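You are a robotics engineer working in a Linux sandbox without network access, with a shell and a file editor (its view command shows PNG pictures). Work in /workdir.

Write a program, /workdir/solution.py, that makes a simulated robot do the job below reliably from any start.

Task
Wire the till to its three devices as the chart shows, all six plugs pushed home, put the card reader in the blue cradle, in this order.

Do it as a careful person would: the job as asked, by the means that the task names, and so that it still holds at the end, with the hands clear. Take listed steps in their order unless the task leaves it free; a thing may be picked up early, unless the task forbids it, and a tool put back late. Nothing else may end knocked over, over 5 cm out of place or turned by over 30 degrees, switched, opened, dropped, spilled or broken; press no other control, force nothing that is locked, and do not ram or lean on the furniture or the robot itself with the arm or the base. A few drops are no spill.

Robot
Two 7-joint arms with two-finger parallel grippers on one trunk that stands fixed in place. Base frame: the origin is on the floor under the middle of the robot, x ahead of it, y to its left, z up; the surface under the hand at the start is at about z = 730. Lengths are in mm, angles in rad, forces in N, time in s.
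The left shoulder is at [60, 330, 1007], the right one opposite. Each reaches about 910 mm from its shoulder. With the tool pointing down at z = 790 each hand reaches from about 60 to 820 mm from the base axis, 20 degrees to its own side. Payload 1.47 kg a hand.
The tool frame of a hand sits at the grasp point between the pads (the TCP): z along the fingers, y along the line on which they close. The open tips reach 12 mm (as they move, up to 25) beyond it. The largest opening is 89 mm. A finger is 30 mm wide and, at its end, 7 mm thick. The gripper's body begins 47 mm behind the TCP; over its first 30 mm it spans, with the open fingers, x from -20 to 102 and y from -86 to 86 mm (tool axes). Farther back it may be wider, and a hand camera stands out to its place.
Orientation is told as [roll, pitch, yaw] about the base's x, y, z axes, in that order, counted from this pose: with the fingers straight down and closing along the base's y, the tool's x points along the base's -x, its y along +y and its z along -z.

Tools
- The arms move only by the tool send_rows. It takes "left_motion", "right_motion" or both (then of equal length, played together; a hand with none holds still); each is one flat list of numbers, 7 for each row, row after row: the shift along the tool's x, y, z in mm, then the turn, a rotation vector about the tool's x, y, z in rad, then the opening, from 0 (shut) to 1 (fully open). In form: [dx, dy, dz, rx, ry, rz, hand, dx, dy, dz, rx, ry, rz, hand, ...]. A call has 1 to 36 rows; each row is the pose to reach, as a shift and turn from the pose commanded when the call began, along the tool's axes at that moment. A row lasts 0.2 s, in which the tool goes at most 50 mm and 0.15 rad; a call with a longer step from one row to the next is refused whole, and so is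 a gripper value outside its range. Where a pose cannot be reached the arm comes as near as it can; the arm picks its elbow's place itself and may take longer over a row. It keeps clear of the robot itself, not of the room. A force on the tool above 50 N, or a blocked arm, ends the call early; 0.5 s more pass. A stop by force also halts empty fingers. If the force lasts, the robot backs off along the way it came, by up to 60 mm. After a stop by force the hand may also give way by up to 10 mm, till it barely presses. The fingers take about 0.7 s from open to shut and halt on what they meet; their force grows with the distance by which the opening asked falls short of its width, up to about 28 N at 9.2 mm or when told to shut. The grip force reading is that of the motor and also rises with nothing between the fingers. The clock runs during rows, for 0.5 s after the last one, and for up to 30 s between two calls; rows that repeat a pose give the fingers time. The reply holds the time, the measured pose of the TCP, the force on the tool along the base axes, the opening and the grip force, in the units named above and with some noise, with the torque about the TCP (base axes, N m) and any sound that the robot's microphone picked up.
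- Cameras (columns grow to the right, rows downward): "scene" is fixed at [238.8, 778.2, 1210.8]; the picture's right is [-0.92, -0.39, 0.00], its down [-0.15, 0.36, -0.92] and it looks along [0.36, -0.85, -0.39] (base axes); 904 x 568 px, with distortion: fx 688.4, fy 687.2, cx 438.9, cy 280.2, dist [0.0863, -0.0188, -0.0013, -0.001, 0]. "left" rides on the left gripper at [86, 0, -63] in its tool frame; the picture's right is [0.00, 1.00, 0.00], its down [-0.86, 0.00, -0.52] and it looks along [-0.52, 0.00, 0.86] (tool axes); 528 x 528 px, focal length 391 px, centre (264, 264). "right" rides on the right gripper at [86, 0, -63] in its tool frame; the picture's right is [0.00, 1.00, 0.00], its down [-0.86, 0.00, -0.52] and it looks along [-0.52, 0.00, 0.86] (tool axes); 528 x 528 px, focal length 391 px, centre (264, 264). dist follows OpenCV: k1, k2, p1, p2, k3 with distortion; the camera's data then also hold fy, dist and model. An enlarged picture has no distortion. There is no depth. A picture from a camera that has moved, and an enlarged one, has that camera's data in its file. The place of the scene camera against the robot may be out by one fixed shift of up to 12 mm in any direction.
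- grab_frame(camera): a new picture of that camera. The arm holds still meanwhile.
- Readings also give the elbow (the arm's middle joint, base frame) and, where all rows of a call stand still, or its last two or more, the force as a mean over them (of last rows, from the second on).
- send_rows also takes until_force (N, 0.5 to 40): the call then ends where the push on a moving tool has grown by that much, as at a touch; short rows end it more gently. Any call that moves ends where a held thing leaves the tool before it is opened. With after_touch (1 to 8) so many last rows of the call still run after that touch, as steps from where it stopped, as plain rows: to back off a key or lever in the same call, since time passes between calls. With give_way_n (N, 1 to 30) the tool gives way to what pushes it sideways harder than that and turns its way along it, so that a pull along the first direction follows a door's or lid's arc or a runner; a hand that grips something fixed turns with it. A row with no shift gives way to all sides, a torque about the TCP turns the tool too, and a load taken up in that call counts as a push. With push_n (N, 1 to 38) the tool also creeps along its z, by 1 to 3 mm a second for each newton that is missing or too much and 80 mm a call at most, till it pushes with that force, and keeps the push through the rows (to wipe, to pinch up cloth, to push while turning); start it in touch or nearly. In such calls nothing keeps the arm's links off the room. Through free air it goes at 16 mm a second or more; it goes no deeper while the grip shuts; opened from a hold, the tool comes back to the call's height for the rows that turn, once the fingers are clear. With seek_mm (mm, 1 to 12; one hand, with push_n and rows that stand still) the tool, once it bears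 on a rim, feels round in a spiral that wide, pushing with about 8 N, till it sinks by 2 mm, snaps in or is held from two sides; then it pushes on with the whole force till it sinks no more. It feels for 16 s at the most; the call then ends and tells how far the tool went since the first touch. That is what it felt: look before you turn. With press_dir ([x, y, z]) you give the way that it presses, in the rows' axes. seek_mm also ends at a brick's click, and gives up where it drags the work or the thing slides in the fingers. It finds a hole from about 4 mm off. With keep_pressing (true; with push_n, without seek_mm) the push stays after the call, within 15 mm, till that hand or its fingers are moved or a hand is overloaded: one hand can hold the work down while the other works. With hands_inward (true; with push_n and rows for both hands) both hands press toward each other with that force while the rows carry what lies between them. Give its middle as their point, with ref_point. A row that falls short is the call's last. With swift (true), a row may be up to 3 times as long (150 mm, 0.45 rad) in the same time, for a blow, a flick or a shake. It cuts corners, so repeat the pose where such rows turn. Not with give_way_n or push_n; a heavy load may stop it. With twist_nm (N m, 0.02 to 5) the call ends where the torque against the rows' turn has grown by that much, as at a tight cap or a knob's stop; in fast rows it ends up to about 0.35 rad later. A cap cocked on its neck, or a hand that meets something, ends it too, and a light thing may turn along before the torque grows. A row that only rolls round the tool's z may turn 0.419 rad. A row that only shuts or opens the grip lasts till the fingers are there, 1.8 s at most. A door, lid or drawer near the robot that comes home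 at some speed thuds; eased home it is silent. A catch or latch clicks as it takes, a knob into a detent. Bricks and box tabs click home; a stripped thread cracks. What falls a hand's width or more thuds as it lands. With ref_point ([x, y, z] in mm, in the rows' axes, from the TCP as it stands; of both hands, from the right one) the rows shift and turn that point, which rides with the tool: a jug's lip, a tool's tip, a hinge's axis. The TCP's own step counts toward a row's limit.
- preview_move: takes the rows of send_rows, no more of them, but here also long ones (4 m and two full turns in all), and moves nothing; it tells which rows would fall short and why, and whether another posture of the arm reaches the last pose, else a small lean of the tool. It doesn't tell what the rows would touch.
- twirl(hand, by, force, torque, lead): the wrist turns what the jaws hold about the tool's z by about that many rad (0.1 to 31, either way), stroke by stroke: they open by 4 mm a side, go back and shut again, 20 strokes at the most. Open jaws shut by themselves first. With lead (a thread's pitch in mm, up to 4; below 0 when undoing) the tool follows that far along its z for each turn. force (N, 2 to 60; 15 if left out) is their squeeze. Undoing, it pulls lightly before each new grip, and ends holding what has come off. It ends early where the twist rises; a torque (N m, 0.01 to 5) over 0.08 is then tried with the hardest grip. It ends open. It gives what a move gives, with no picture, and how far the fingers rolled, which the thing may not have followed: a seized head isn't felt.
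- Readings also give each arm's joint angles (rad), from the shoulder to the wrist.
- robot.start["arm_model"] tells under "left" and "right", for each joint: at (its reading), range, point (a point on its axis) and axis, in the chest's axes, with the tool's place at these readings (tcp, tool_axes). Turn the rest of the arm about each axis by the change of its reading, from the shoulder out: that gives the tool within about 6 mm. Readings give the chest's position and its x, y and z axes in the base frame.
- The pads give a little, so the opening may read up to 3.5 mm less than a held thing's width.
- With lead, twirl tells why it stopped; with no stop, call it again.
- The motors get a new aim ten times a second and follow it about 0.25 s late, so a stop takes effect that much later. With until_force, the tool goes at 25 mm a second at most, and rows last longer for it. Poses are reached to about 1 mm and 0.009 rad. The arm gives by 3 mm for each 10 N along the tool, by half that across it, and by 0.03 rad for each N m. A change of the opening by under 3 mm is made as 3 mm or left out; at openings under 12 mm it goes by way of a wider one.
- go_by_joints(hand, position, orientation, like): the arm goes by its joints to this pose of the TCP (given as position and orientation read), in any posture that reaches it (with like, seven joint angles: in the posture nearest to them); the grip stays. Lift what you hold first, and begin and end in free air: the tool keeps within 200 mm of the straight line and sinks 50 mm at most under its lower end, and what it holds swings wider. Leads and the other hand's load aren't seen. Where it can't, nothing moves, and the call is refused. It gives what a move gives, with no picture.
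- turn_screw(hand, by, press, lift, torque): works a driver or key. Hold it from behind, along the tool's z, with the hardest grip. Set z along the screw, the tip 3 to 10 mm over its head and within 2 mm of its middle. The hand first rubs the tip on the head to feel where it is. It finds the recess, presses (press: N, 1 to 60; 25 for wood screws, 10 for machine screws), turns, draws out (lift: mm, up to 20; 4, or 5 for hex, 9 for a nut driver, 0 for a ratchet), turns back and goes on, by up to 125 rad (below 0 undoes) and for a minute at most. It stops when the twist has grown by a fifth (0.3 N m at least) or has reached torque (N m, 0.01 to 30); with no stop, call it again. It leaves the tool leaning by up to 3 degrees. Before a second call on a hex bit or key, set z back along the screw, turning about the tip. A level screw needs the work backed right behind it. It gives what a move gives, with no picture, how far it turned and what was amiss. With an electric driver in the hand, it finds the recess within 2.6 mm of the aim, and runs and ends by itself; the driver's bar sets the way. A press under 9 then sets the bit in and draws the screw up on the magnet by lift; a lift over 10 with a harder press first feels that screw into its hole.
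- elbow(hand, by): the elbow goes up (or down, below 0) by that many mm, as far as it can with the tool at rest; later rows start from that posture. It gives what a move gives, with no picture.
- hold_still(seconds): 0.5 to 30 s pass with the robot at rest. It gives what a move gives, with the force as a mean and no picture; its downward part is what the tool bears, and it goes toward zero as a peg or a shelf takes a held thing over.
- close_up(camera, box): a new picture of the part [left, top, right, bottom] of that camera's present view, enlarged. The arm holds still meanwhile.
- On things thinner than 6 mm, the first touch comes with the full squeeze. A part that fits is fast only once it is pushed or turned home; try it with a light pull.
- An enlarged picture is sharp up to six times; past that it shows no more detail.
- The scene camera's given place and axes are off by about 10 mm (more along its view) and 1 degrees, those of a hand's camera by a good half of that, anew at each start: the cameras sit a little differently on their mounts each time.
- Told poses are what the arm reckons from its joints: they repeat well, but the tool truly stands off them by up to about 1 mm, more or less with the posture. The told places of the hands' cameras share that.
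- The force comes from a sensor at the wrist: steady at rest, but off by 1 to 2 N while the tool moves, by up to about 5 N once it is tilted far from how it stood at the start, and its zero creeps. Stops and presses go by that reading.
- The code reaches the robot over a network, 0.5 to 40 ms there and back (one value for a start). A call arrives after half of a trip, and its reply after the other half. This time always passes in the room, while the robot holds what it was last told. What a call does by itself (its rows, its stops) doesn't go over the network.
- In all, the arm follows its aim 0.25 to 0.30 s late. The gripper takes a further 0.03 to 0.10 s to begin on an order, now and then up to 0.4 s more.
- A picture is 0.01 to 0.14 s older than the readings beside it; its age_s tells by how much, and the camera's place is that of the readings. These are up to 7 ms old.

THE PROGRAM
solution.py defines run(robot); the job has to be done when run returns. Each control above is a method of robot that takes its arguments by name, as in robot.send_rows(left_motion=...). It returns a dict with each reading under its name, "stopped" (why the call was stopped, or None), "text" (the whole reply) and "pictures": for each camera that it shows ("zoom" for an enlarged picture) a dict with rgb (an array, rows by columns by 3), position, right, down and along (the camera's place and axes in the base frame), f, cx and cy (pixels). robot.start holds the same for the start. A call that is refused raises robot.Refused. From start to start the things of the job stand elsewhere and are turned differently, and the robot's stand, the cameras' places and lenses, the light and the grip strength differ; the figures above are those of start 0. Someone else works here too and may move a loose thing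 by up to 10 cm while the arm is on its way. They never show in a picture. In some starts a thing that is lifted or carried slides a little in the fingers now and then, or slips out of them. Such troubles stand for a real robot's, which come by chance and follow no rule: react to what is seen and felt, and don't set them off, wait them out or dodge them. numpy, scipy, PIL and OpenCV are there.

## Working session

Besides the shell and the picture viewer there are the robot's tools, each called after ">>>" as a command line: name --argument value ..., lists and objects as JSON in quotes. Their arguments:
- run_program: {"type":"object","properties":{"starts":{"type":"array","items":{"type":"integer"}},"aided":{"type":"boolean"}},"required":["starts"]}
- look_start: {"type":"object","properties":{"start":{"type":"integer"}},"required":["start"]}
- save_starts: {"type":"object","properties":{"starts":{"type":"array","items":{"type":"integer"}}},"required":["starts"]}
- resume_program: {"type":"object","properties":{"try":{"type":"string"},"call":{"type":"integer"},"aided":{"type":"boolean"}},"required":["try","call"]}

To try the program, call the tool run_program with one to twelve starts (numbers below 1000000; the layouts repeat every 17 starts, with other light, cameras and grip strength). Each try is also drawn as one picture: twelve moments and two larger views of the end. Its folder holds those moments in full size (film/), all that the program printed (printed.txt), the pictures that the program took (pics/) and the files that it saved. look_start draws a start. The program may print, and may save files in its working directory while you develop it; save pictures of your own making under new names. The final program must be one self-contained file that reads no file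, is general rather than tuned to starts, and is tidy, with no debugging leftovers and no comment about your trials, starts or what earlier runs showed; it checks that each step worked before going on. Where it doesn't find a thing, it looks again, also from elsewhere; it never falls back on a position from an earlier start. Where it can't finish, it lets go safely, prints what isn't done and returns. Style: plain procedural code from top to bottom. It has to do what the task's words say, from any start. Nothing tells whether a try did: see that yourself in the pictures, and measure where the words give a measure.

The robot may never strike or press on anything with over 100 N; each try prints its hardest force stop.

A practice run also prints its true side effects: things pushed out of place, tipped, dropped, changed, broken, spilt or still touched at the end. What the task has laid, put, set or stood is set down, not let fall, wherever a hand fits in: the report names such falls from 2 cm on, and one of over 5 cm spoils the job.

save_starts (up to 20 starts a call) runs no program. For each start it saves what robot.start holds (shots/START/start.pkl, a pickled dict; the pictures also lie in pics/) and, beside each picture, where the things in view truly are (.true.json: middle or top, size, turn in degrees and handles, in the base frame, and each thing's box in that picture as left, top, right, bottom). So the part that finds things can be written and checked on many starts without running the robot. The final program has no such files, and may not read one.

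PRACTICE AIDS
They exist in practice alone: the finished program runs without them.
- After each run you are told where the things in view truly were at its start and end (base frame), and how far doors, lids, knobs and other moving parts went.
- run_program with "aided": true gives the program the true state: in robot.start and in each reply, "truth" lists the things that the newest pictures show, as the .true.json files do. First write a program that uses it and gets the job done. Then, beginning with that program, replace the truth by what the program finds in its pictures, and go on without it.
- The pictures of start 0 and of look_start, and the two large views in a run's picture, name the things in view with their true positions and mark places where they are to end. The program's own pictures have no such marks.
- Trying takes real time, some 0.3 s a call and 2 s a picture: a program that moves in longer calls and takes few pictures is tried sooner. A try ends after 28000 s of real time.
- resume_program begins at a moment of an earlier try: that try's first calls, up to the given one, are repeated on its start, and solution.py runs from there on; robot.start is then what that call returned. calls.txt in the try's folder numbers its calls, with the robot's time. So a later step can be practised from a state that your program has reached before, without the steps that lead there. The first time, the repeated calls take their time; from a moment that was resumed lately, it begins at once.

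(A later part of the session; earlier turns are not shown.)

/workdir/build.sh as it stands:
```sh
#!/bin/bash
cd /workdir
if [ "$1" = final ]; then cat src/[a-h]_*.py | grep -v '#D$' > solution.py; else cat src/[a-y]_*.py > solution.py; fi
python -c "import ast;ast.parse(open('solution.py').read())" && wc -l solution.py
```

View /workdir/m.jpg

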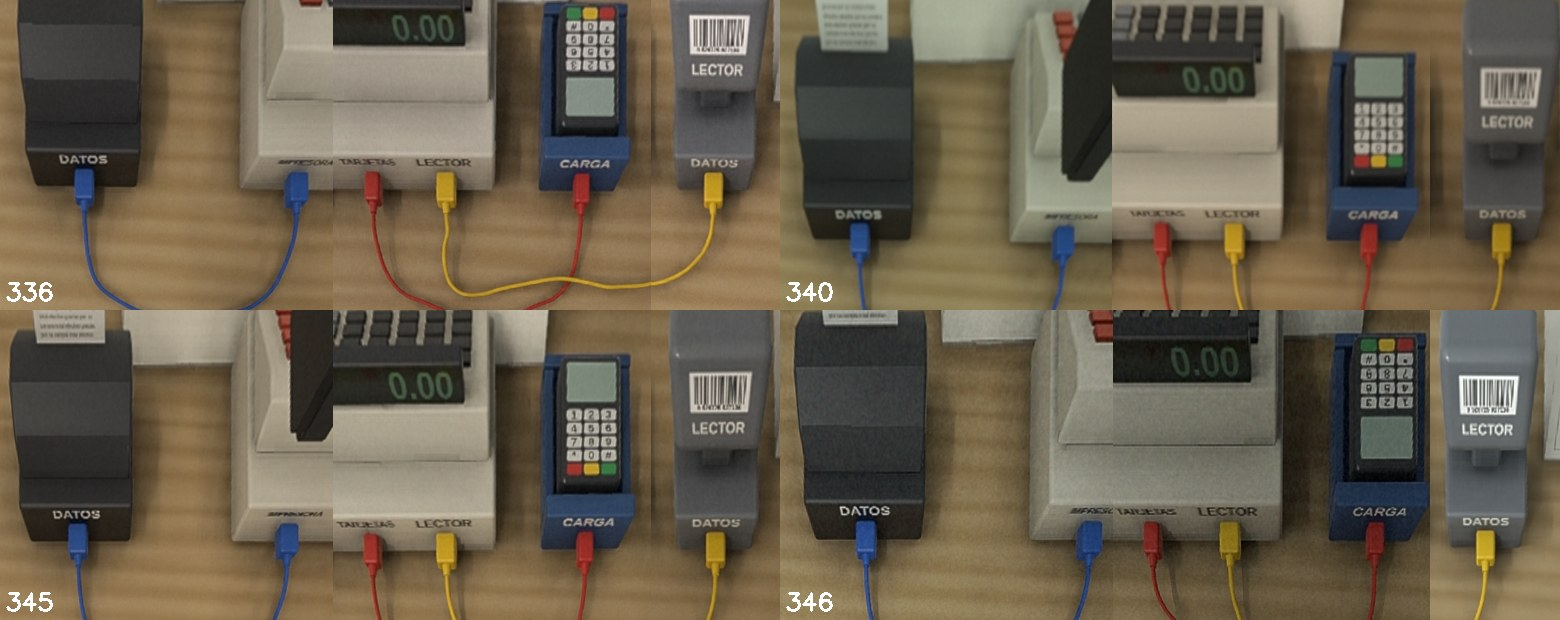

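```bash
cd /workdir && ./build.sh final && python lint.py | head -3; rm -rf src_v12; cp -r src src_v12; cp solution.py solution_final_v12.py; diff solution_final_v11.py solution.py; grep -n "#D\|open(\|pickle\|import time" solution.py
```

```text
1905 solution.py
unused local plan_insert scene 1239
max len 140 over 140: 0 over 120 57
spacing 1026 def sketched(pose):
40c40
< POCKET = np.array([88.0, 0.0, 6.0])  # the floor of the cradle's pocket, from its socket
---
> POCKET = np.array([89.0, 0.0, 6.0])  # the floor of the cradle's pocket, from its socket
1733c1733,1734
<         grip["sight error"] = compose(inverse(seen), grip["hold"])
---
>         if angle_between(seen[1], grip["hold"][1]) < 0.045:
>             grip["sight error"] = compose(inverse(seen), grip["hold"])
1812,1813c1813,1814
<     """Lower the reader from over the pocket, lined up anew if it bears on the rim; tells whether it got down."""
<     for _ in range(3):
---
>     """Lower the reader from over the pocket, feeling round for it while it bears on the rim; tells whether it got down."""
>     for ahead, across in ((0, 0), (0, 0), (4, 0), (-4, 0), (0, 3), (0, -3)):
1815c1816
<         if not carry(grip, [shifted(pocket, 23 * Z)]):
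---
>         if not carry(grip, [shifted(pocket, np.array([ahead, across, 23.0]))]):
1233:def in_the_open(pose):
1286:        if in_the_open(spot):
```

>>> run_program --starts '[5001,5002,5003,5004,5005,5006,5007,5008,5009,5010,5011,5012]'

```text
start 5001: the program ran to its end; ended at 975 s after 725 calls; force stops 0; side effects: none; picture: runs/031_start5001/film.png
truly, at the start (base frame, mm): blue lead middle [576.0, 265.0, 733.0]; blue plug middle [654.0, 372.0, 737.0], turned -79.0 degrees; blue plug middle [688.0, 195.0, 737.0], turned -79.0 degrees; yellow lead middle [536.0, -3.0, 733.0]; yellow plug middle [615.0, 124.0, 737.0], turned -79.0 degrees; yellow plug middle [656.0, -92.0, 737.0], turned -79.0 degrees; red lead middle [614.0, -173.0, 733.0]; red plug middle [754.0, -144.0, 737.0], turned -125.0 degrees; red plug middle [650.0, -291.0, 737.0], turned -125.0 degrees; card reader middle [654.0, -432.0, 744.0], turned 90.0 degrees; blue cradle top [793.0, -215.0, 760.0], turned -90.0 degrees
truly, at the end (base frame, mm): blue lead middle [599.0, 183.0, 740.0]; blue plug middle [689.0, 290.0, 754.0], turned -90.0 degrees; blue plug middle [689.0, 75.0, 754.0], turned -90.0 degrees; yellow lead middle [601.0, -210.0, 743.0]; yellow plug middle [691.0, -75.0, 754.0], turned -90.0 degrees; yellow plug middle [691.0, -345.0, 754.0], turned -90.0 degrees; red lead middle [599.0, -120.0, 741.0]; red plug middle [690.0, 0.0, 754.0], turned -90.0 degrees; red plug middle [690.0, -215.0, 754.0], turned -90.0 degrees; card reader middle [791.0, -215.0, 774.0], turned -90.0 degrees; blue cradle top [793.0, -215.0, 760.0], turned -90.0 degrees; tomato price ticket middle [529.0, 625.0, 757.0], turned -90.0 degrees; party balloon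 pack middle [597.0, -590.0, 787.0], turned -88.0 degrees; breadcrumb price ticket middle [529.0, 700.0, 757.0], turned -90.0 degrees; ticket holder middle [530.0, 700.0, 738.0], turned -90.0 degrees; party whistle pack middle [597.0, -670.0, 787.0], turned -87.0 degrees
The till is wired and the card reader lies in its cradle.

start 5002: the program ran to its end; ended at 940 s after 693 calls; force stops 0; side effects: none; picture: runs/031_start5002/film.png
truly, at the start (base frame, mm): blue lead middle [467.0, 110.0, 734.0]; blue plug middle [499.0, 239.0, 737.0], turned -56.0 degrees; blue plug middle [597.0, 88.0, 737.0], turned -57.0 degrees; yellow lead middle [518.0, 62.0, 733.0]; yellow plug middle [622.0, 170.0, 737.0], turned -91.0 degrees; yellow plug middle [619.0, -50.0, 737.0], turned -92.0 degrees; red lead middle [535.0, -360.0, 733.0]; red plug middle [604.0, -247.0, 737.0], turned -74.0 degrees; red plug middle [653.0, -420.0, 737.0], turned -74.0 degrees; card reader middle [563.0, -409.0, 747.0], turned 165.0 degrees; blue cradle top [743.0, -215.0, 760.0], turned -90.0 degrees
truly, at the end (base frame, mm): blue lead middle [549.0, 183.0, 740.0]; blue plug middle [639.0, 290.0, 754.0], turned -90.0 degrees; blue plug middle [639.0, 75.0, 754.0], turned -90.0 degrees; yellow lead middle [551.0, -209.0, 742.0]; yellow plug middle [641.0, -75.0, 754.0], turned -90.0 degrees; yellow plug middle [641.0, -345.0, 754.0], turned -90.0 degrees; red lead middle [549.0, -108.0, 740.0]; red plug middle [640.0, 0.0, 754.0], turned -90.0 degrees; red plug middle [640.0, -215.0, 754.0], turned -90.0 degrees; card reader middle [741.0, -216.0, 774.0], turned -90.0 degrees; blue cradle top [743.0, -215.0, 760.0], turned -90.0 degrees; party balloon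 pack middle [547.0, -590.0, 787.0], turned -88.0 degrees; party whistle pack middle [547.0, -670.0, 787.0], turned -87.0 degrees; party whistle pack middle [613.0, -590.0, 787.0], turned -88.0 degrees; birthday candle pack middle [547.0, -750.0, 787.0], turned -94.0 degrees; birthday candle pack middle [613.0, -670.0, 787.0], turned -87.0 degrees
The till is wired and the card reader lies in its cradle.

start 5003: the program ran to its end; ended at 897 s after 689 calls; force stops 0; side effects: none; picture: runs/031_start5003/film.png
truly, at the start (base frame, mm): blue lead middle [488.0, 331.0, 733.0]; blue plug middle [538.0, 454.0, 737.0], turned -65.0 degrees; blue plug middle [613.0, 290.0, 737.0], turned -65.0 degrees; yellow lead middle [466.0, -38.0, 734.0]; yellow plug middle [584.0, 55.0, 737.0], turned -99.0 degrees; yellow plug middle [550.0, -162.0, 738.0], turned -99.0 degrees; red lead middle [508.0, -152.0, 733.0]; red plug middle [624.0, -88.0, 737.0], turned -104.0 degrees; red plug middle [580.0, -263.0, 737.0], turned -104.0 degrees; card reader middle [530.0, -371.0, 744.0], turned -179.0 degrees; blue cradle top [743.0, -165.0, 760.0], turned -90.0 degrees
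truly, at the end (base frame, mm): blue lead middle [549.0, 232.0, 741.0]; blue plug middle [639.0, 340.0, 754.0], turned -90.0 degrees; blue plug middle [639.0, 125.0, 754.0], turned -90.0 degrees; yellow lead middle [551.0, -159.0, 742.0]; yellow plug middle [641.0, -25.0, 754.0], turned -90.0 degrees; yellow plug middle [641.0, -295.0, 754.0], turned -90.0 degrees; red lead middle [549.0, -58.0, 740.0]; red plug middle [640.0, 50.0, 754.0], turned -90.0 degrees; red plug middle [640.0, -165.0, 754.0], turned -90.0 degrees; card reader middle [742.0, -164.0, 774.0], turned -90.0 degrees; blue cradle top [743.0, -165.0, 760.0], turned -90.0 degrees; party balloon pack middle [547.0, -540.0, 787.0], turned -88.0 degrees; tomato price ticket middle [479.0, 675.0, 757.0], turned -90.0 degrees; party whistle pack middle [547.0, -620.0, 787.0], turned -87.0 degrees; birthday candle pack middle [547.0, -700.0, 787.0], turned -94.0 degrees; party whistle pack middle [613.0, -540.0, 787.0], turned -88.0 degrees
The till is wired and the card reader lies in its cradle.

start 5004: the program ran to its end; ended at 929 s after 686 calls; force stops 0; side effects: none; picture: runs/031_start5004/film.png
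truly, at the start (base frame, mm): blue lead middle [452.0, 562.0, 733.0]; blue plug middle [580.0, 595.0, 737.0], turned -118.0 degrees; blue plug middle [494.0, 437.0, 737.0], turned -118.0 degrees; yellow lead middle [386.0, 138.0, 730.0]; yellow plug middle [440.0, 278.0, 737.0], turned -69.0 degrees; yellow plug middle [520.0, 73.0, 737.0], turned -69.0 degrees; red lead middle [528.0, -6.0, 734.0]; red plug middle [633.0, 87.0, 737.0], turned -94.0 degrees; red plug middle [621.0, -93.0, 737.0], turned -94.0 degrees; card reader middle [594.0, -213.0, 744.0], turned 76.0 degrees; blue cradle top [743.0, 35.0, 760.0], turned -90.0 degrees; party balloon pack middle [547.0, -340.0, 787.0], turned -88.0 degrees; party whistle pack middle [613.0, -340.0, 787.0], turned -88.0 degrees
truly, at the end (base frame, mm): blue lead middle [549.0, 432.0, 741.0]; blue plug middle [639.0, 540.0, 754.0], turned -90.0 degrees; blue plug middle [639.0, 325.0, 754.0], turned -90.0 degrees; yellow lead middle [550.0, 43.0, 743.0]; yellow plug middle [641.0, 175.0, 754.0], turned -90.0 degrees; yellow plug middle [641.0, -95.0, 754.0], turned -90.0 degrees; red lead middle [547.0, 135.0, 742.0]; red plug middle [640.0, 250.0, 754.0], turned -90.0 degrees; red plug middle [640.0, 35.0, 754.0], turned -90.0 degrees; card reader middle [744.0, 36.0, 774.0], turned 90.0 degrees; blue cradle top [743.0, 35.0, 760.0], turned -90.0 degrees; birthday candle pack middle [547.0, -500.0, 787.0], turned -94.0 degrees; party whistle pack middle [547.0, -420.0, 787.0], turned -87.0 degrees; party balloon pack middle [547.0, -340.0, 787.0], turned -88.0 degrees; party balloon pack middle [613.0, -500.0, 787.0], turned -94.0 degrees; birthday candle pack middle [613.0, -420.0, 787.0], turned -87.0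 degrees
The till is wired and the card reader lies in its cradle.

start 5005: the program ran to its end; ended at 828 s after 664 calls; force stops 0; side effects: none; picture: runs/031_start5005/film.png
truly, at the start (base frame, mm): blue lead middle [562.0, 333.0, 733.0]; blue plug middle [661.0, 421.0, 737.0], turned -91.0 degrees; blue plug middle [657.0, 241.0, 737.0], turned -91.0 degrees; yellow lead middle [512.0, 34.0, 733.0]; yellow plug middle [579.0, 168.0, 737.0], turned -74.0 degrees; yellow plug middle [641.0, -43.0, 737.0], turned -74.0 degrees; red lead middle [562.0, -226.0, 733.0]; red plug middle [661.0, -138.0, 737.0], turned -92.0 degrees; red plug middle [656.0, -318.0, 737.0], turned -92.0 degrees; card reader middle [552.0, -427.0, 744.0], turned 168.0 degrees; blue cradle top [793.0, -215.0, 760.0], turned -90.0 degrees
truly, at the end (base frame, mm): blue lead middle [599.0, 183.0, 741.0]; blue plug middle [689.0, 290.0, 754.0], turned -90.0 degrees; blue plug middle [689.0, 75.0, 754.0], turned -90.0 degrees; yellow lead middle [601.0, -209.0, 742.0]; yellow plug middle [691.0, -75.0, 754.0], turned -90.0 degrees; yellow plug middle [691.0, -345.0, 754.0], turned -90.0 degrees; red lead middle [599.0, -107.0, 740.0]; red plug middle [690.0, 0.0, 754.0], turned -90.0 degrees; red plug middle [690.0, -215.0, 754.0], turned -90.0 degrees; card reader middle [792.0, -214.0, 774.0], turned -90.0 degrees; blue cradle top [793.0, -215.0, 760.0], turned -90.0 degrees; party balloon pack middle [597.0, -590.0, 787.0], turned -88.0 degrees; party whistle pack middle [597.0, -670.0, 787.0], turned -87.0 degrees
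The till is wired and the card reader lies in its cradle.

start 5006: the program ran to its end; ended at 929 s after 694 calls; force stops 0; side effects: none; picture: runs/031_start5006/film.png
truly, at the start (base frame, mm): blue lead middle [438.0, 355.0, 733.0]; blue plug middle [532.0, 448.0, 737.0], turned -88.0 degrees; blue plug middle [537.0, 268.0, 737.0], turned -88.0 degrees; yellow lead middle [445.0, 15.0, 733.0]; yellow plug middle [567.0, 104.0, 737.0], turned -101.0 degrees; yellow plug middle [524.0, -112.0, 737.0], turned -101.0 degrees; red lead middle [444.0, -118.0, 734.0]; red plug middle [502.0, -1.0, 737.0], turned -71.0 degrees; red plug middle [567.0, -170.0, 737.0], turned -69.0 degrees; card reader middle [545.0, -368.0, 744.0], turned 55.0 degrees; blue cradle top [743.0, -165.0, 760.0], turned -90.0 degrees
truly, at the end (base frame, mm): blue lead middle [549.0, 233.0, 740.0]; blue plug middle [639.0, 340.0, 754.0], turned -90.0 degrees; blue plug middle [639.0, 125.0, 754.0], turned -90.0 degrees; yellow lead middle [552.0, -159.0, 740.0]; yellow plug middle [641.0, -25.0, 754.0], turned -90.0 degrees; yellow plug middle [641.0, -295.0, 754.0], turned -90.0 degrees; red lead middle [549.0, -58.0, 741.0]; red plug middle [640.0, 50.0, 754.0], turned -90.0 degrees; red plug middle [640.0, -165.0, 754.0], turned -90.0 degrees; card reader middle [744.0, -164.0, 774.0], turned -90.0 degrees; party balloon pack middle [547.0, -540.0, 787.0], turned -88.0 degrees; tomato price ticket middle [479.0, 675.0, 757.0], turned -90.0 degrees; party whistle pack middle [547.0, -620.0, 787.0], turned -87.0 degrees; birthday candle pack middle [547.0, -700.0, 787.0], turned -94.0 degrees; party whistle pack middle [613.0, -540.0, 787.0],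 turned -88.0 degrees; breadcrumb price ticket middle [479.0, 750.0, 757.0], turned -90.0 degrees
The till is wired and the card reader lies in its cradle.

start 5007: the program ran to its end; ended at 835 s after 654 calls; force stops 0; side effects: none; picture: runs/031_start5007/film.png
truly, at the start (base frame, mm): blue lead middle [535.0, 360.0, 733.0]; blue plug middle [589.0, 481.0, 737.0], turned -67.0 degrees; blue plug middle [660.0, 316.0, 737.0], turned -67.0 degrees; yellow lead middle [439.0, 51.0, 733.0]; yellow plug middle [537.0, 165.0, 737.0], turned -87.0 degrees; yellow plug middle [545.0, -55.0, 737.0], turned -87.0 degrees; red lead middle [407.0, -46.0, 734.0]; red plug middle [505.0, 37.0, 737.0], turned -97.0 degrees; red plug middle [502.0, -145.0, 737.0], turned -94.0 degrees; card reader middle [482.0, -304.0, 744.0], turned 94.0 degrees; blue cradle top [743.0, -65.0, 760.0], turned -90.0 degrees; tomato price ticket middle [479.0, 775.0, 757.0], turned -90.0 degrees; breadcrumb price ticket middle [479.0, 850.0, 757.0], turned -90.0 degrees; party balloon pack middle [547.0, -440.0, 787.0], turned -88.0 degrees; ticket holder middle [480.0, 850.0, 738.0], turned -90.0 degrees; party whistle pack middle [613.0, -440.0, 787.0], turned -88.0 degrees
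truly, at the end (base frame, mm): blue lead middle [549.0, 333.0, 741.0]; blue plug middle [639.0, 440.0, 754.0], turned -90.0 degrees; blue plug middle [639.0, 225.0, 754.0], turned -90.0 degrees; yellow lead middle [552.0, -60.0, 740.0]; yellow plug middle [641.0, 75.0, 754.0], turned -90.0 degrees; yellow plug middle [641.0, -195.0, 754.0], turned -90.0 degrees; red lead middle [549.0, 42.0, 741.0]; red plug middle [640.0, 150.0, 754.0], turned -90.0 degrees; red plug middle [640.0, -65.0, 754.0], turned -90.0 degrees; card reader middle [745.0, -65.0, 774.0], turned -90.0 degrees; blue cradle top [743.0, -65.0, 760.0], turned -90.0 degrees; party whistle pack middle [547.0, -520.0, 787.0], turned -87.0 degrees; birthday candle pack middle [547.0, -600.0, 787.0], turned -94.0 degrees; party balloon pack middle [547.0, -440.0, 787.0], turned -88.0 degrees; birthday candle pack middle [613.0, -520.0, 787.0], turned -87.0 degrees; card tray middle [580.0, -520.0, 741.0], turned -90.0 degrees
The till is wired and the card reader lies in its cradle.

start 5008: the program ran to its end; ended at 954 s after 723 calls; force stops 0; side effects: none; picture: runs/031_start5008/film.png
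truly, at the start (base frame, mm): blue lead middle [443.0, 329.0, 733.0]; blue plug middle [526.0, 433.0, 737.0], turned -81.0 degrees; blue plug middle [553.0, 255.0, 737.0], turned -81.0 degrees; yellow lead middle [433.0, 34.0, 733.0]; yellow plug middle [489.0, 173.0, 737.0], turned -69.0 degrees; yellow plug middle [567.0, -33.0, 737.0], turned -69.0 degrees; red lead middle [552.0, -213.0, 733.0]; red plug middle [580.0, -88.0, 737.0], turned -53.0 degrees; red plug middle [689.0, -231.0, 737.0], turned -53.0 degrees; card reader middle [599.0, -381.0, 744.0], turned 144.0 degrees; blue cradle top [743.0, -165.0, 760.0], turned -90.0 degrees
truly, at the end (base frame, mm): blue lead middle [549.0, 231.0, 740.0]; blue plug middle [639.0, 340.0, 754.0], turned -90.0 degrees; blue plug middle [639.0, 125.0, 754.0], turned -90.0 degrees; yellow lead middle [551.0, -159.0, 742.0]; yellow plug middle [641.0, -25.0, 754.0], turned -90.0 degrees; yellow plug middle [641.0, -295.0, 754.0], turned -90.0 degrees; red lead middle [548.0, -51.0, 741.0]; red plug middle [640.0, 50.0, 754.0], turned -90.0 degrees; red plug middle [640.0, -165.0, 754.0], turned -90.0 degrees; card reader middle [745.0, -166.0, 774.0], turned -90.0 degrees; blue cradle top [743.0, -165.0, 760.0], turned -90.0 degrees; party balloon pack middle [547.0, -540.0, 787.0], turned -88.0 degrees; party whistle pack middle [547.0, -620.0, 787.0], turned -87.0 degrees; birthday candle pack middle [547.0, -700.0, 787.0], turned -94.0 degrees; party whistle pack middle [613.0, -540.0, 787.0], turned -88.0 degrees; birthday candle pack middle [613.0, -620.0, 787.0], turned -87.0 degrees
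The till is wired and the card reader lies in its cradle.

start 5009: the program ran to its end; ended at 981 s after 726 calls; force stops 0; side effects: none; picture: runs/031_start5009/film.png
truly, at the start (base frame, mm): blue lead middle [653.0, 305.0, 733.0]; blue plug middle [755.0, 388.0, 737.0], turned -94.0 degrees; blue plug middle [744.0, 209.0, 737.0], turned -94.0 degrees; yellow lead middle [508.0, 29.0, 733.0]; yellow plug middle [635.0, 108.0, 737.0], turned -105.0 degrees; yellow plug middle [577.0, -104.0, 737.0], turned -105.0 degrees; red lead middle [570.0, -352.0, 733.0]; red plug middle [650.0, -247.0, 737.0], turned -80.0 degrees; red plug middle [680.0, -424.0, 737.0], turned -80.0 degrees; card reader middle [571.0, -388.0, 747.0], turned -96.0 degrees; blue cradle top [793.0, -215.0, 760.0], turned -90.0 degrees; tomato price ticket middle [529.0, 625.0, 757.0], turned -90.0 degrees; breadcrumb price ticket middle [529.0, 700.0, 757.0], turned -90.0 degrees; ticket holder middle [530.0, 700.0, 738.0], turned -90.0 degrees; shelf divider middle [695.0, 676.0, 762.0], turned -90.0 degrees; shelf divider middle [695.0, 712.0, 762.0], turned -90.0 degrees
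truly, at the end (base frame, mm): blue lead middle [599.0, 183.0, 741.0]; blue plug middle [689.0, 290.0, 754.0], turned -90.0 degrees; blue plug middle [689.0, 75.0, 754.0], turned -90.0 degrees; yellow lead middle [601.0, -209.0, 742.0]; yellow plug middle [691.0, -75.0, 754.0], turned -90.0 degrees; yellow plug middle [691.0, -345.0, 754.0], turned -90.0 degrees; red lead middle [599.0, -107.0, 740.0]; red plug middle [690.0, 0.0, 754.0], turned -90.0 degrees; red plug middle [690.0, -215.0, 754.0], turned -90.0 degrees; card reader middle [796.0, -214.0, 774.0], turned 90.0 degrees; blue cradle top [793.0, -215.0, 760.0], turned -90.0 degrees; tomato price ticket middle [529.0, 625.0, 757.0], turned -90.0 degrees; party balloon pack middle [597.0, -590.0, 787.0], turned -88.0 degrees; breadcrumb price ticket middle [529.0, 700.0, 757.0], turned -90.0 degrees; ticket holder middle [530.0, 700.0, 738.0], turned -90.0 degrees; party whistle pack middle [597.0, -670.0, 787.0], turned -87.0 degrees
The till is wired and the card reader lies in its cradle.

start 5010: the program ran to its end; ended at 798 s after 646 calls; force stops 0; side effects: none; picture: runs/031_start5010/film.png
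truly, at the start (base frame, mm): blue lead middle [538.0, 393.0, 733.0]; blue plug middle [641.0, 476.0, 737.0], turned -94.0 degrees; blue plug middle [627.0, 296.0, 737.0], turned -94.0 degrees; yellow lead middle [414.0, 37.0, 733.0]; yellow plug middle [537.0, 123.0, 737.0], turned -102.0 degrees; yellow plug middle [490.0, -92.0, 737.0], turned -102.0 degrees; red lead middle [495.0, -154.0, 733.0]; red plug middle [586.0, -63.0, 737.0], turned -86.0 degrees; red plug middle [598.0, -242.0, 737.0], turned -86.0 degrees; card reader middle [502.0, -353.0, 744.0], turned 61.0 degrees; blue cradle top [743.0, -115.0, 760.0], turned -90.0 degrees; party balloon pack middle [547.0, -490.0, 787.0], turned -88.0 degrees
truly, at the end (base frame, mm): blue lead middle [549.0, 283.0, 741.0]; blue plug middle [639.0, 390.0, 754.0], turned -90.0 degrees; blue plug middle [639.0, 175.0, 754.0], turned -90.0 degrees; yellow lead middle [551.0, -109.0, 740.0]; yellow plug middle [641.0, 25.0, 754.0], turned -90.0 degrees; yellow plug middle [641.0, -245.0, 753.0], turned -90.0 degrees; red lead middle [550.0, -4.0, 740.0]; red plug middle [640.0, 100.0, 754.0], turned -90.0 degrees; red plug middle [640.0, -115.0, 754.0], turned -90.0 degrees; card reader middle [743.0, -116.0, 774.0], turned 90.0 degrees; blue cradle top [743.0, -115.0, 760.0], turned -90.0 degrees; party balloon pack middle [547.0, -490.0, 787.0], turned -88.0 degrees; party whistle pack middle [547.0, -570.0, 787.0], turned -87.0 degrees; birthday candle pack middle [547.0, -650.0, 787.0], turned -94.0 degrees; party whistle pack middle [613.0, -490.0, 787.0], turned -88.0 degrees; birthday candle pack middle [613.0, -570.0, 787.0], turned -87.0 degrees
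The till is wired and the card reader lies in its cradle.

start 5011: the program ran to its end; ended at 946 s after 723 calls; force stops 0; side effects: none; picture: runs/031_start5011/film.png
truly, at the start (base frame, mm): blue lead middle [500.0, 355.0, 733.0]; blue plug middle [622.0, 408.0, 737.0], turned -109.0 degrees; blue plug middle [562.0, 238.0, 737.0], turned -109.0 degrees; yellow lead middle [611.0, 60.0, 733.0]; yellow plug middle [646.0, 202.0, 737.0], turned -62.0 degrees; yellow plug middle [749.0, 8.0, 737.0], turned -62.0 degrees; red lead middle [521.0, -92.0, 733.0]; red plug middle [577.0, 28.0, 737.0], turned -68.0 degrees; red plug middle [645.0, -139.0, 737.0], turned -68.0 degrees; card reader middle [610.0, -276.0, 744.0], turned 50.0 degrees; blue cradle top [793.0, -65.0, 760.0], turned -90.0 degrees; party balloon pack middle [597.0, -440.0, 787.0], turned -88.0 degrees
truly, at the end (base frame, mm): blue lead middle [599.0, 332.0, 741.0]; blue plug middle [689.0, 440.0, 754.0], turned -90.0 degrees; blue plug middle [689.0, 225.0, 754.0], turned -90.0 degrees; yellow lead middle [612.0, -49.0, 743.0]; yellow plug middle [691.0, 75.0, 754.0], turned -89.0 degrees; yellow plug middle [691.0, -195.0, 754.0], turned -90.0 degrees; red lead middle [599.0, 41.0, 739.0]; red plug middle [690.0, 150.0, 754.0], turned -90.0 degrees; red plug middle [689.0, -65.0, 753.0], turned -90.0 degrees; card reader middle [793.0, -65.0, 774.0], turned 90.0 degrees; blue cradle top [793.0, -65.0, 760.0], turned -90.0 degrees; party whistle pack middle [597.0, -520.0, 787.0], turned -87.0 degrees; birthday candle pack middle [597.0, -600.0, 787.0], turned -94.0 degrees; party balloon pack middle [597.0, -440.0, 787.0], turned -88.0 degrees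; birthday candle pack middle [663.0, -520.0, 787.0], turned -87.0 degrees; card tray middle [630.0, -520.0, 741.0], turned -90.0 degrees
The till is wired and the card reader lies in its cradle.

start 5012: the program ran to its end; ended at 831 s after 653 calls; force stops 0; side effects: none; picture: runs/031_start5012/film.png
truly, at the start (base frame, mm): blue lead middle [556.0, 421.0, 733.0]; blue plug middle [660.0, 504.0, 737.0], turned -94.0 degrees; blue plug middle [646.0, 324.0, 737.0], turned -94.0 degrees; yellow lead middle [614.0, 12.0, 733.0]; yellow plug middle [665.0, 153.0, 737.0], turned -67.0 degrees; yellow plug middle [751.0, -50.0, 737.0], turned -67.0 degrees; red lead middle [509.0, -44.0, 733.0]; red plug middle [582.0, 67.0, 738.0], turned -76.0 degrees; red plug middle [624.0, -108.0, 737.0], turned -76.0 degrees; card reader middle [510.0, -302.0, 744.0], turned -12.0 degrees; blue cradle top [793.0, -115.0, 760.0], turned -90.0 degrees
truly, at the end (base frame, mm): blue lead middle [599.0, 282.0, 741.0]; blue plug middle [689.0, 390.0, 754.0], turned -90.0 degrees; blue plug middle [689.0, 175.0, 754.0], turned -90.0 degrees; yellow lead middle [602.0, -111.0, 740.0]; yellow plug middle [691.0, 25.0, 754.0], turned -90.0 degrees; yellow plug middle [691.0, -245.0, 754.0], turned -90.0 degrees; red lead middle [599.0, -8.0, 741.0]; red plug middle [690.0, 100.0, 754.0], turned -90.0 degrees; red plug middle [690.0, -115.0, 754.0], turned -90.0 degrees; card reader middle [793.0, -115.0, 774.0], turned 91.0 degrees; blue cradle top [793.0, -115.0, 760.0], turned -90.0 degrees; party balloon pack middle [597.0, -490.0, 787.0], turned -88.0 degrees; party whistle pack middle [597.0, -570.0, 787.0], turned -87.0 degrees;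 birthday candle pack middle [597.0, -650.0, 787.0], turned -94.0 degrees; party whistle pack middle [663.0, -490.0, 787.0], turned -88.0 degrees; birthday candle pack middle [663.0, -570.0, 787.0], turned -87.0 degrees
The till is wired and the card reader lies in its cradle.
```

```bash
cd /workdir && cmp solution.py runs/031_start5012/solution.py && cmp solution.py solution_final_v12.py && echo same; cat crop_at.py; ls runs/031_start5011; grep -v "send_rows$\|go_by_joints$\|hold_still$\|grab_frame$\|close_up$" runs/031_start*/calls.txt | head; python crop_at.py 031_start5011 690,-65,754 6
```

```text
same
import sys,glob,json,os
import numpy as np,cv2
from PIL import Image
def crops(folder,pt,half=40,size=240,maxn=24):
    out=[]
    for j in sorted(glob.glob(folder+'/pics/*.json')):
        if 'true' in j: continue
        d=json.load(open(j))
        c=d.get('camera',d)
        if not isinstance(c,dict): c=d
        try:
            P=np.array(c['position']);R=np.array([c['right'],c['down'],c['along']]);f=c['f'];cx,cy=c['cx'],c['cy']
        except KeyError:
            continue
        q=R@(np.array(pt)-P)
        if q[2]<50: continue
        u,v=cx+f*q[0]/q[2],cy+f*q[1]/q[2]
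        im=np.array(Image.open(j[:-5]+'.png').convert('RGB'))
        if not(10<u<im.shape[1]-10 and 10<v<im.shape[0]-10): continue
        s=f/q[2]*half*2/size
        M=np.array([[s,0,u-s*size/2],[0,s,v-s*size/2]])
        cr=cv2.warpAffine(im,M,(size,size),flags=cv2.INTER_CUBIC|cv2.WARP_INVERSE_MAP)
        cv2.putText(cr,os.path.basename(j)[:-5],(3,14),0,0.5,(255,255,255),1)
        out.append(cr)
    return out
def sheet(out,path,cols=6):
    while len(out)%cols: out.append(np.zeros_like(out[0]))
    Image.fromarray(np.vstack([np.hstack(out[i:i+cols]) for i in range(0,len(out),cols)])).save(path,quality=90)
if __name__=='__main__':
    o=crops('runs/'+sys.argv[1],[float(x) for x in sys.argv[2].split(',')])
    print(len(o)); sheet(o[-int(sys.argv[3]):] if len(sys.argv)>3 else o,'m.jpg')
calls.txt
film
film.png
pics
printed.txt
solution.py
47
```

View /workdir/m.jpg

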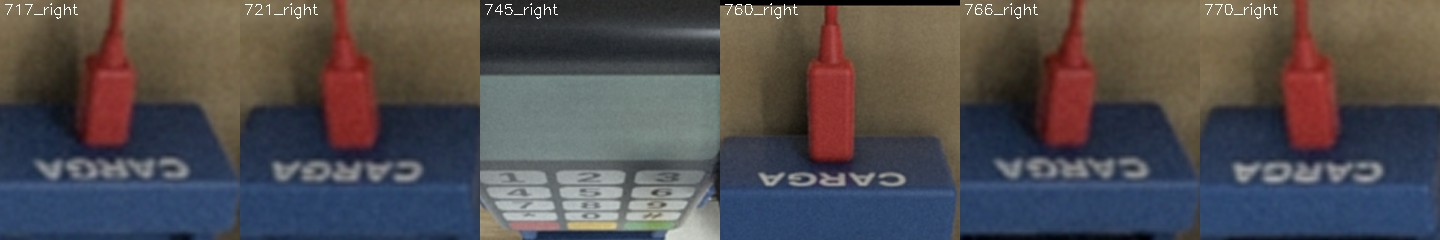

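```bash
cd /workdir && cmp solution.py solution_final_v12.py && echo same && python3 -m py_compile solution.py && echo compiles && wc -l solution.py && grep -nE "open\(|pickle|truth|imwrite|np\.load|np\.save" solution.py | head; sed -n 1,60p solution.py
```

```text
same
compiles
1905 solution.py
1233:def in_the_open(pose):
1286:        if in_the_open(spot):
"""Wire the till to its printer, cradle and scanner, then lay the card reader in the cradle.

Lengths are in mm, angles in rad, forces in N. A pose is a pair (position, axes), with the
axes as the columns of a matrix. Plugs and the reader have x along their length and z up.
"""
import functools
import itertools
import random

import cv2
import numpy as np
from scipy import ndimage, sparse, special
from scipy.optimize import least_squares
from scipy.spatial.transform import Rotation

# The leads as the chart shows them: the device each one serves, its plugs and its sockets.
LEADS = {
    "blue": {"device": "printer", "width": 19.0, "tip": 9.0, "cable": 347.0, "hole": (13.1, 5.6), "corner": 0.1},
    "red": {"device": "cradle", "width": 15.0, "tip": 10.0, "cable": 347.0, "hole": (6.5, 6.5), "corner": 3.25},
    "yellow": {"device": "scanner", "width": 19.0, "tip": 13.0, "cable": 381.0, "hole": (13.1, 9.0), "corner": 0.1},
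}
PLUG_LENGTH, PLUG_HEIGHT, PLUG_ROUNDING, SLEEVE_LENGTH, CABLE_HEIGHT = 30.0, 15.0, 3.3, 10.0, 4.0
# The devices stand in a row with their sockets toward the robot: mm to the left of the till's middle socket.
SOCKET_ROW = {("blue", "printer"): 290.0, ("blue", "till"): 75.0, ("red", "till"): 0.0,
              ("yellow", "till"): -75.0, ("red", "cradle"): -215.0, ("yellow", "scanner"): -345.0}
SOCKETS = [socket for colour in LEADS for socket in SOCKET_ROW if socket[0] == colour]
SOCKET_HEIGHT, SOCKET_RIM = 24.0, 0.75
READER_SIZE = np.array([118.0, 56.0, 28.0])
# The room the devices take, from the table under the till's middle socket: depth, left, height (from, to).
DEVICE_BOXES = [
    (0, 200, -112, 112, 0, 49), (33, 200, -108, 108, 0, 133),                                   # till
    (0, 150, 235, 345, 0, 49), (28, 150, 237, 343, 0, 130),                                     # printer
    (0, 22, -258, -172, 0, 50), (0, 165, -257, -173, 0, 38), (154, 165, -257, -173, 0, 43),     # cradle
    (0, 92, -384, -306, 0, 47), (31, 97, -379, -311, 0, 141),                                   # scanner
]
# The goods at both ends of the free stretch of counter, and the boards that lean behind it.
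BORDER_BOXES = [(-152, 1, -800, -544, 0, 27), (-122, -28, -800, -562, 0, 114), (-270, 200, 590, 800, 0, 70),
                (190, 330, -230, 260, 0, 270), (99, 300, -800, -408, 0, 80), (140, 300, -800, -408, 0, 330)]
FREE_STRETCH = np.array([[-262.0, -545.0], [130.0, 590.0]])
POCKET = np.array([89.0, 0.0, 6.0])  # the floor of the cradle's pocket, from its socket

X, Y, Z = np.eye(3)
TOOL_DOWN = np.diag([-1.0, 1.0, -1.0])
SIDE = {"left": 1, "right": -1}
FULL_OPENING = 89.0
TRAVEL_HEIGHT = 225.0
MOST_STRAIN = 1.0
HOVER = 90.0
CARRY_FORCE, PUSH_FORCE = 5.5, 26.0
MAP_STEP = 2.0
CAMERA_PLACE = np.array([86.2, 0.0, -63.3])
CAMERA_AXES = np.array([[0, 1, 0], [-0.8556, 0, -0.5177], [-0.5177, 0, 0.8556]]).T
# Straight pieces of one open finger's outline in the tool frame; the other is its mirror image.
FINGER_EDGES = np.array([
    [[9.0, 44.4, 10.85], [-10.0, 44.4, 10.85]],
    [[-14.32, 44.4, 6.0], [-14.32, 44.4, -14.0]],
    [[15.4, 51.6, 10.0], [15.4, 51.6, 0.0]],
    [[15.4, 47.0, 11.0], [15.4, 49.5, 11.0]],
])
```

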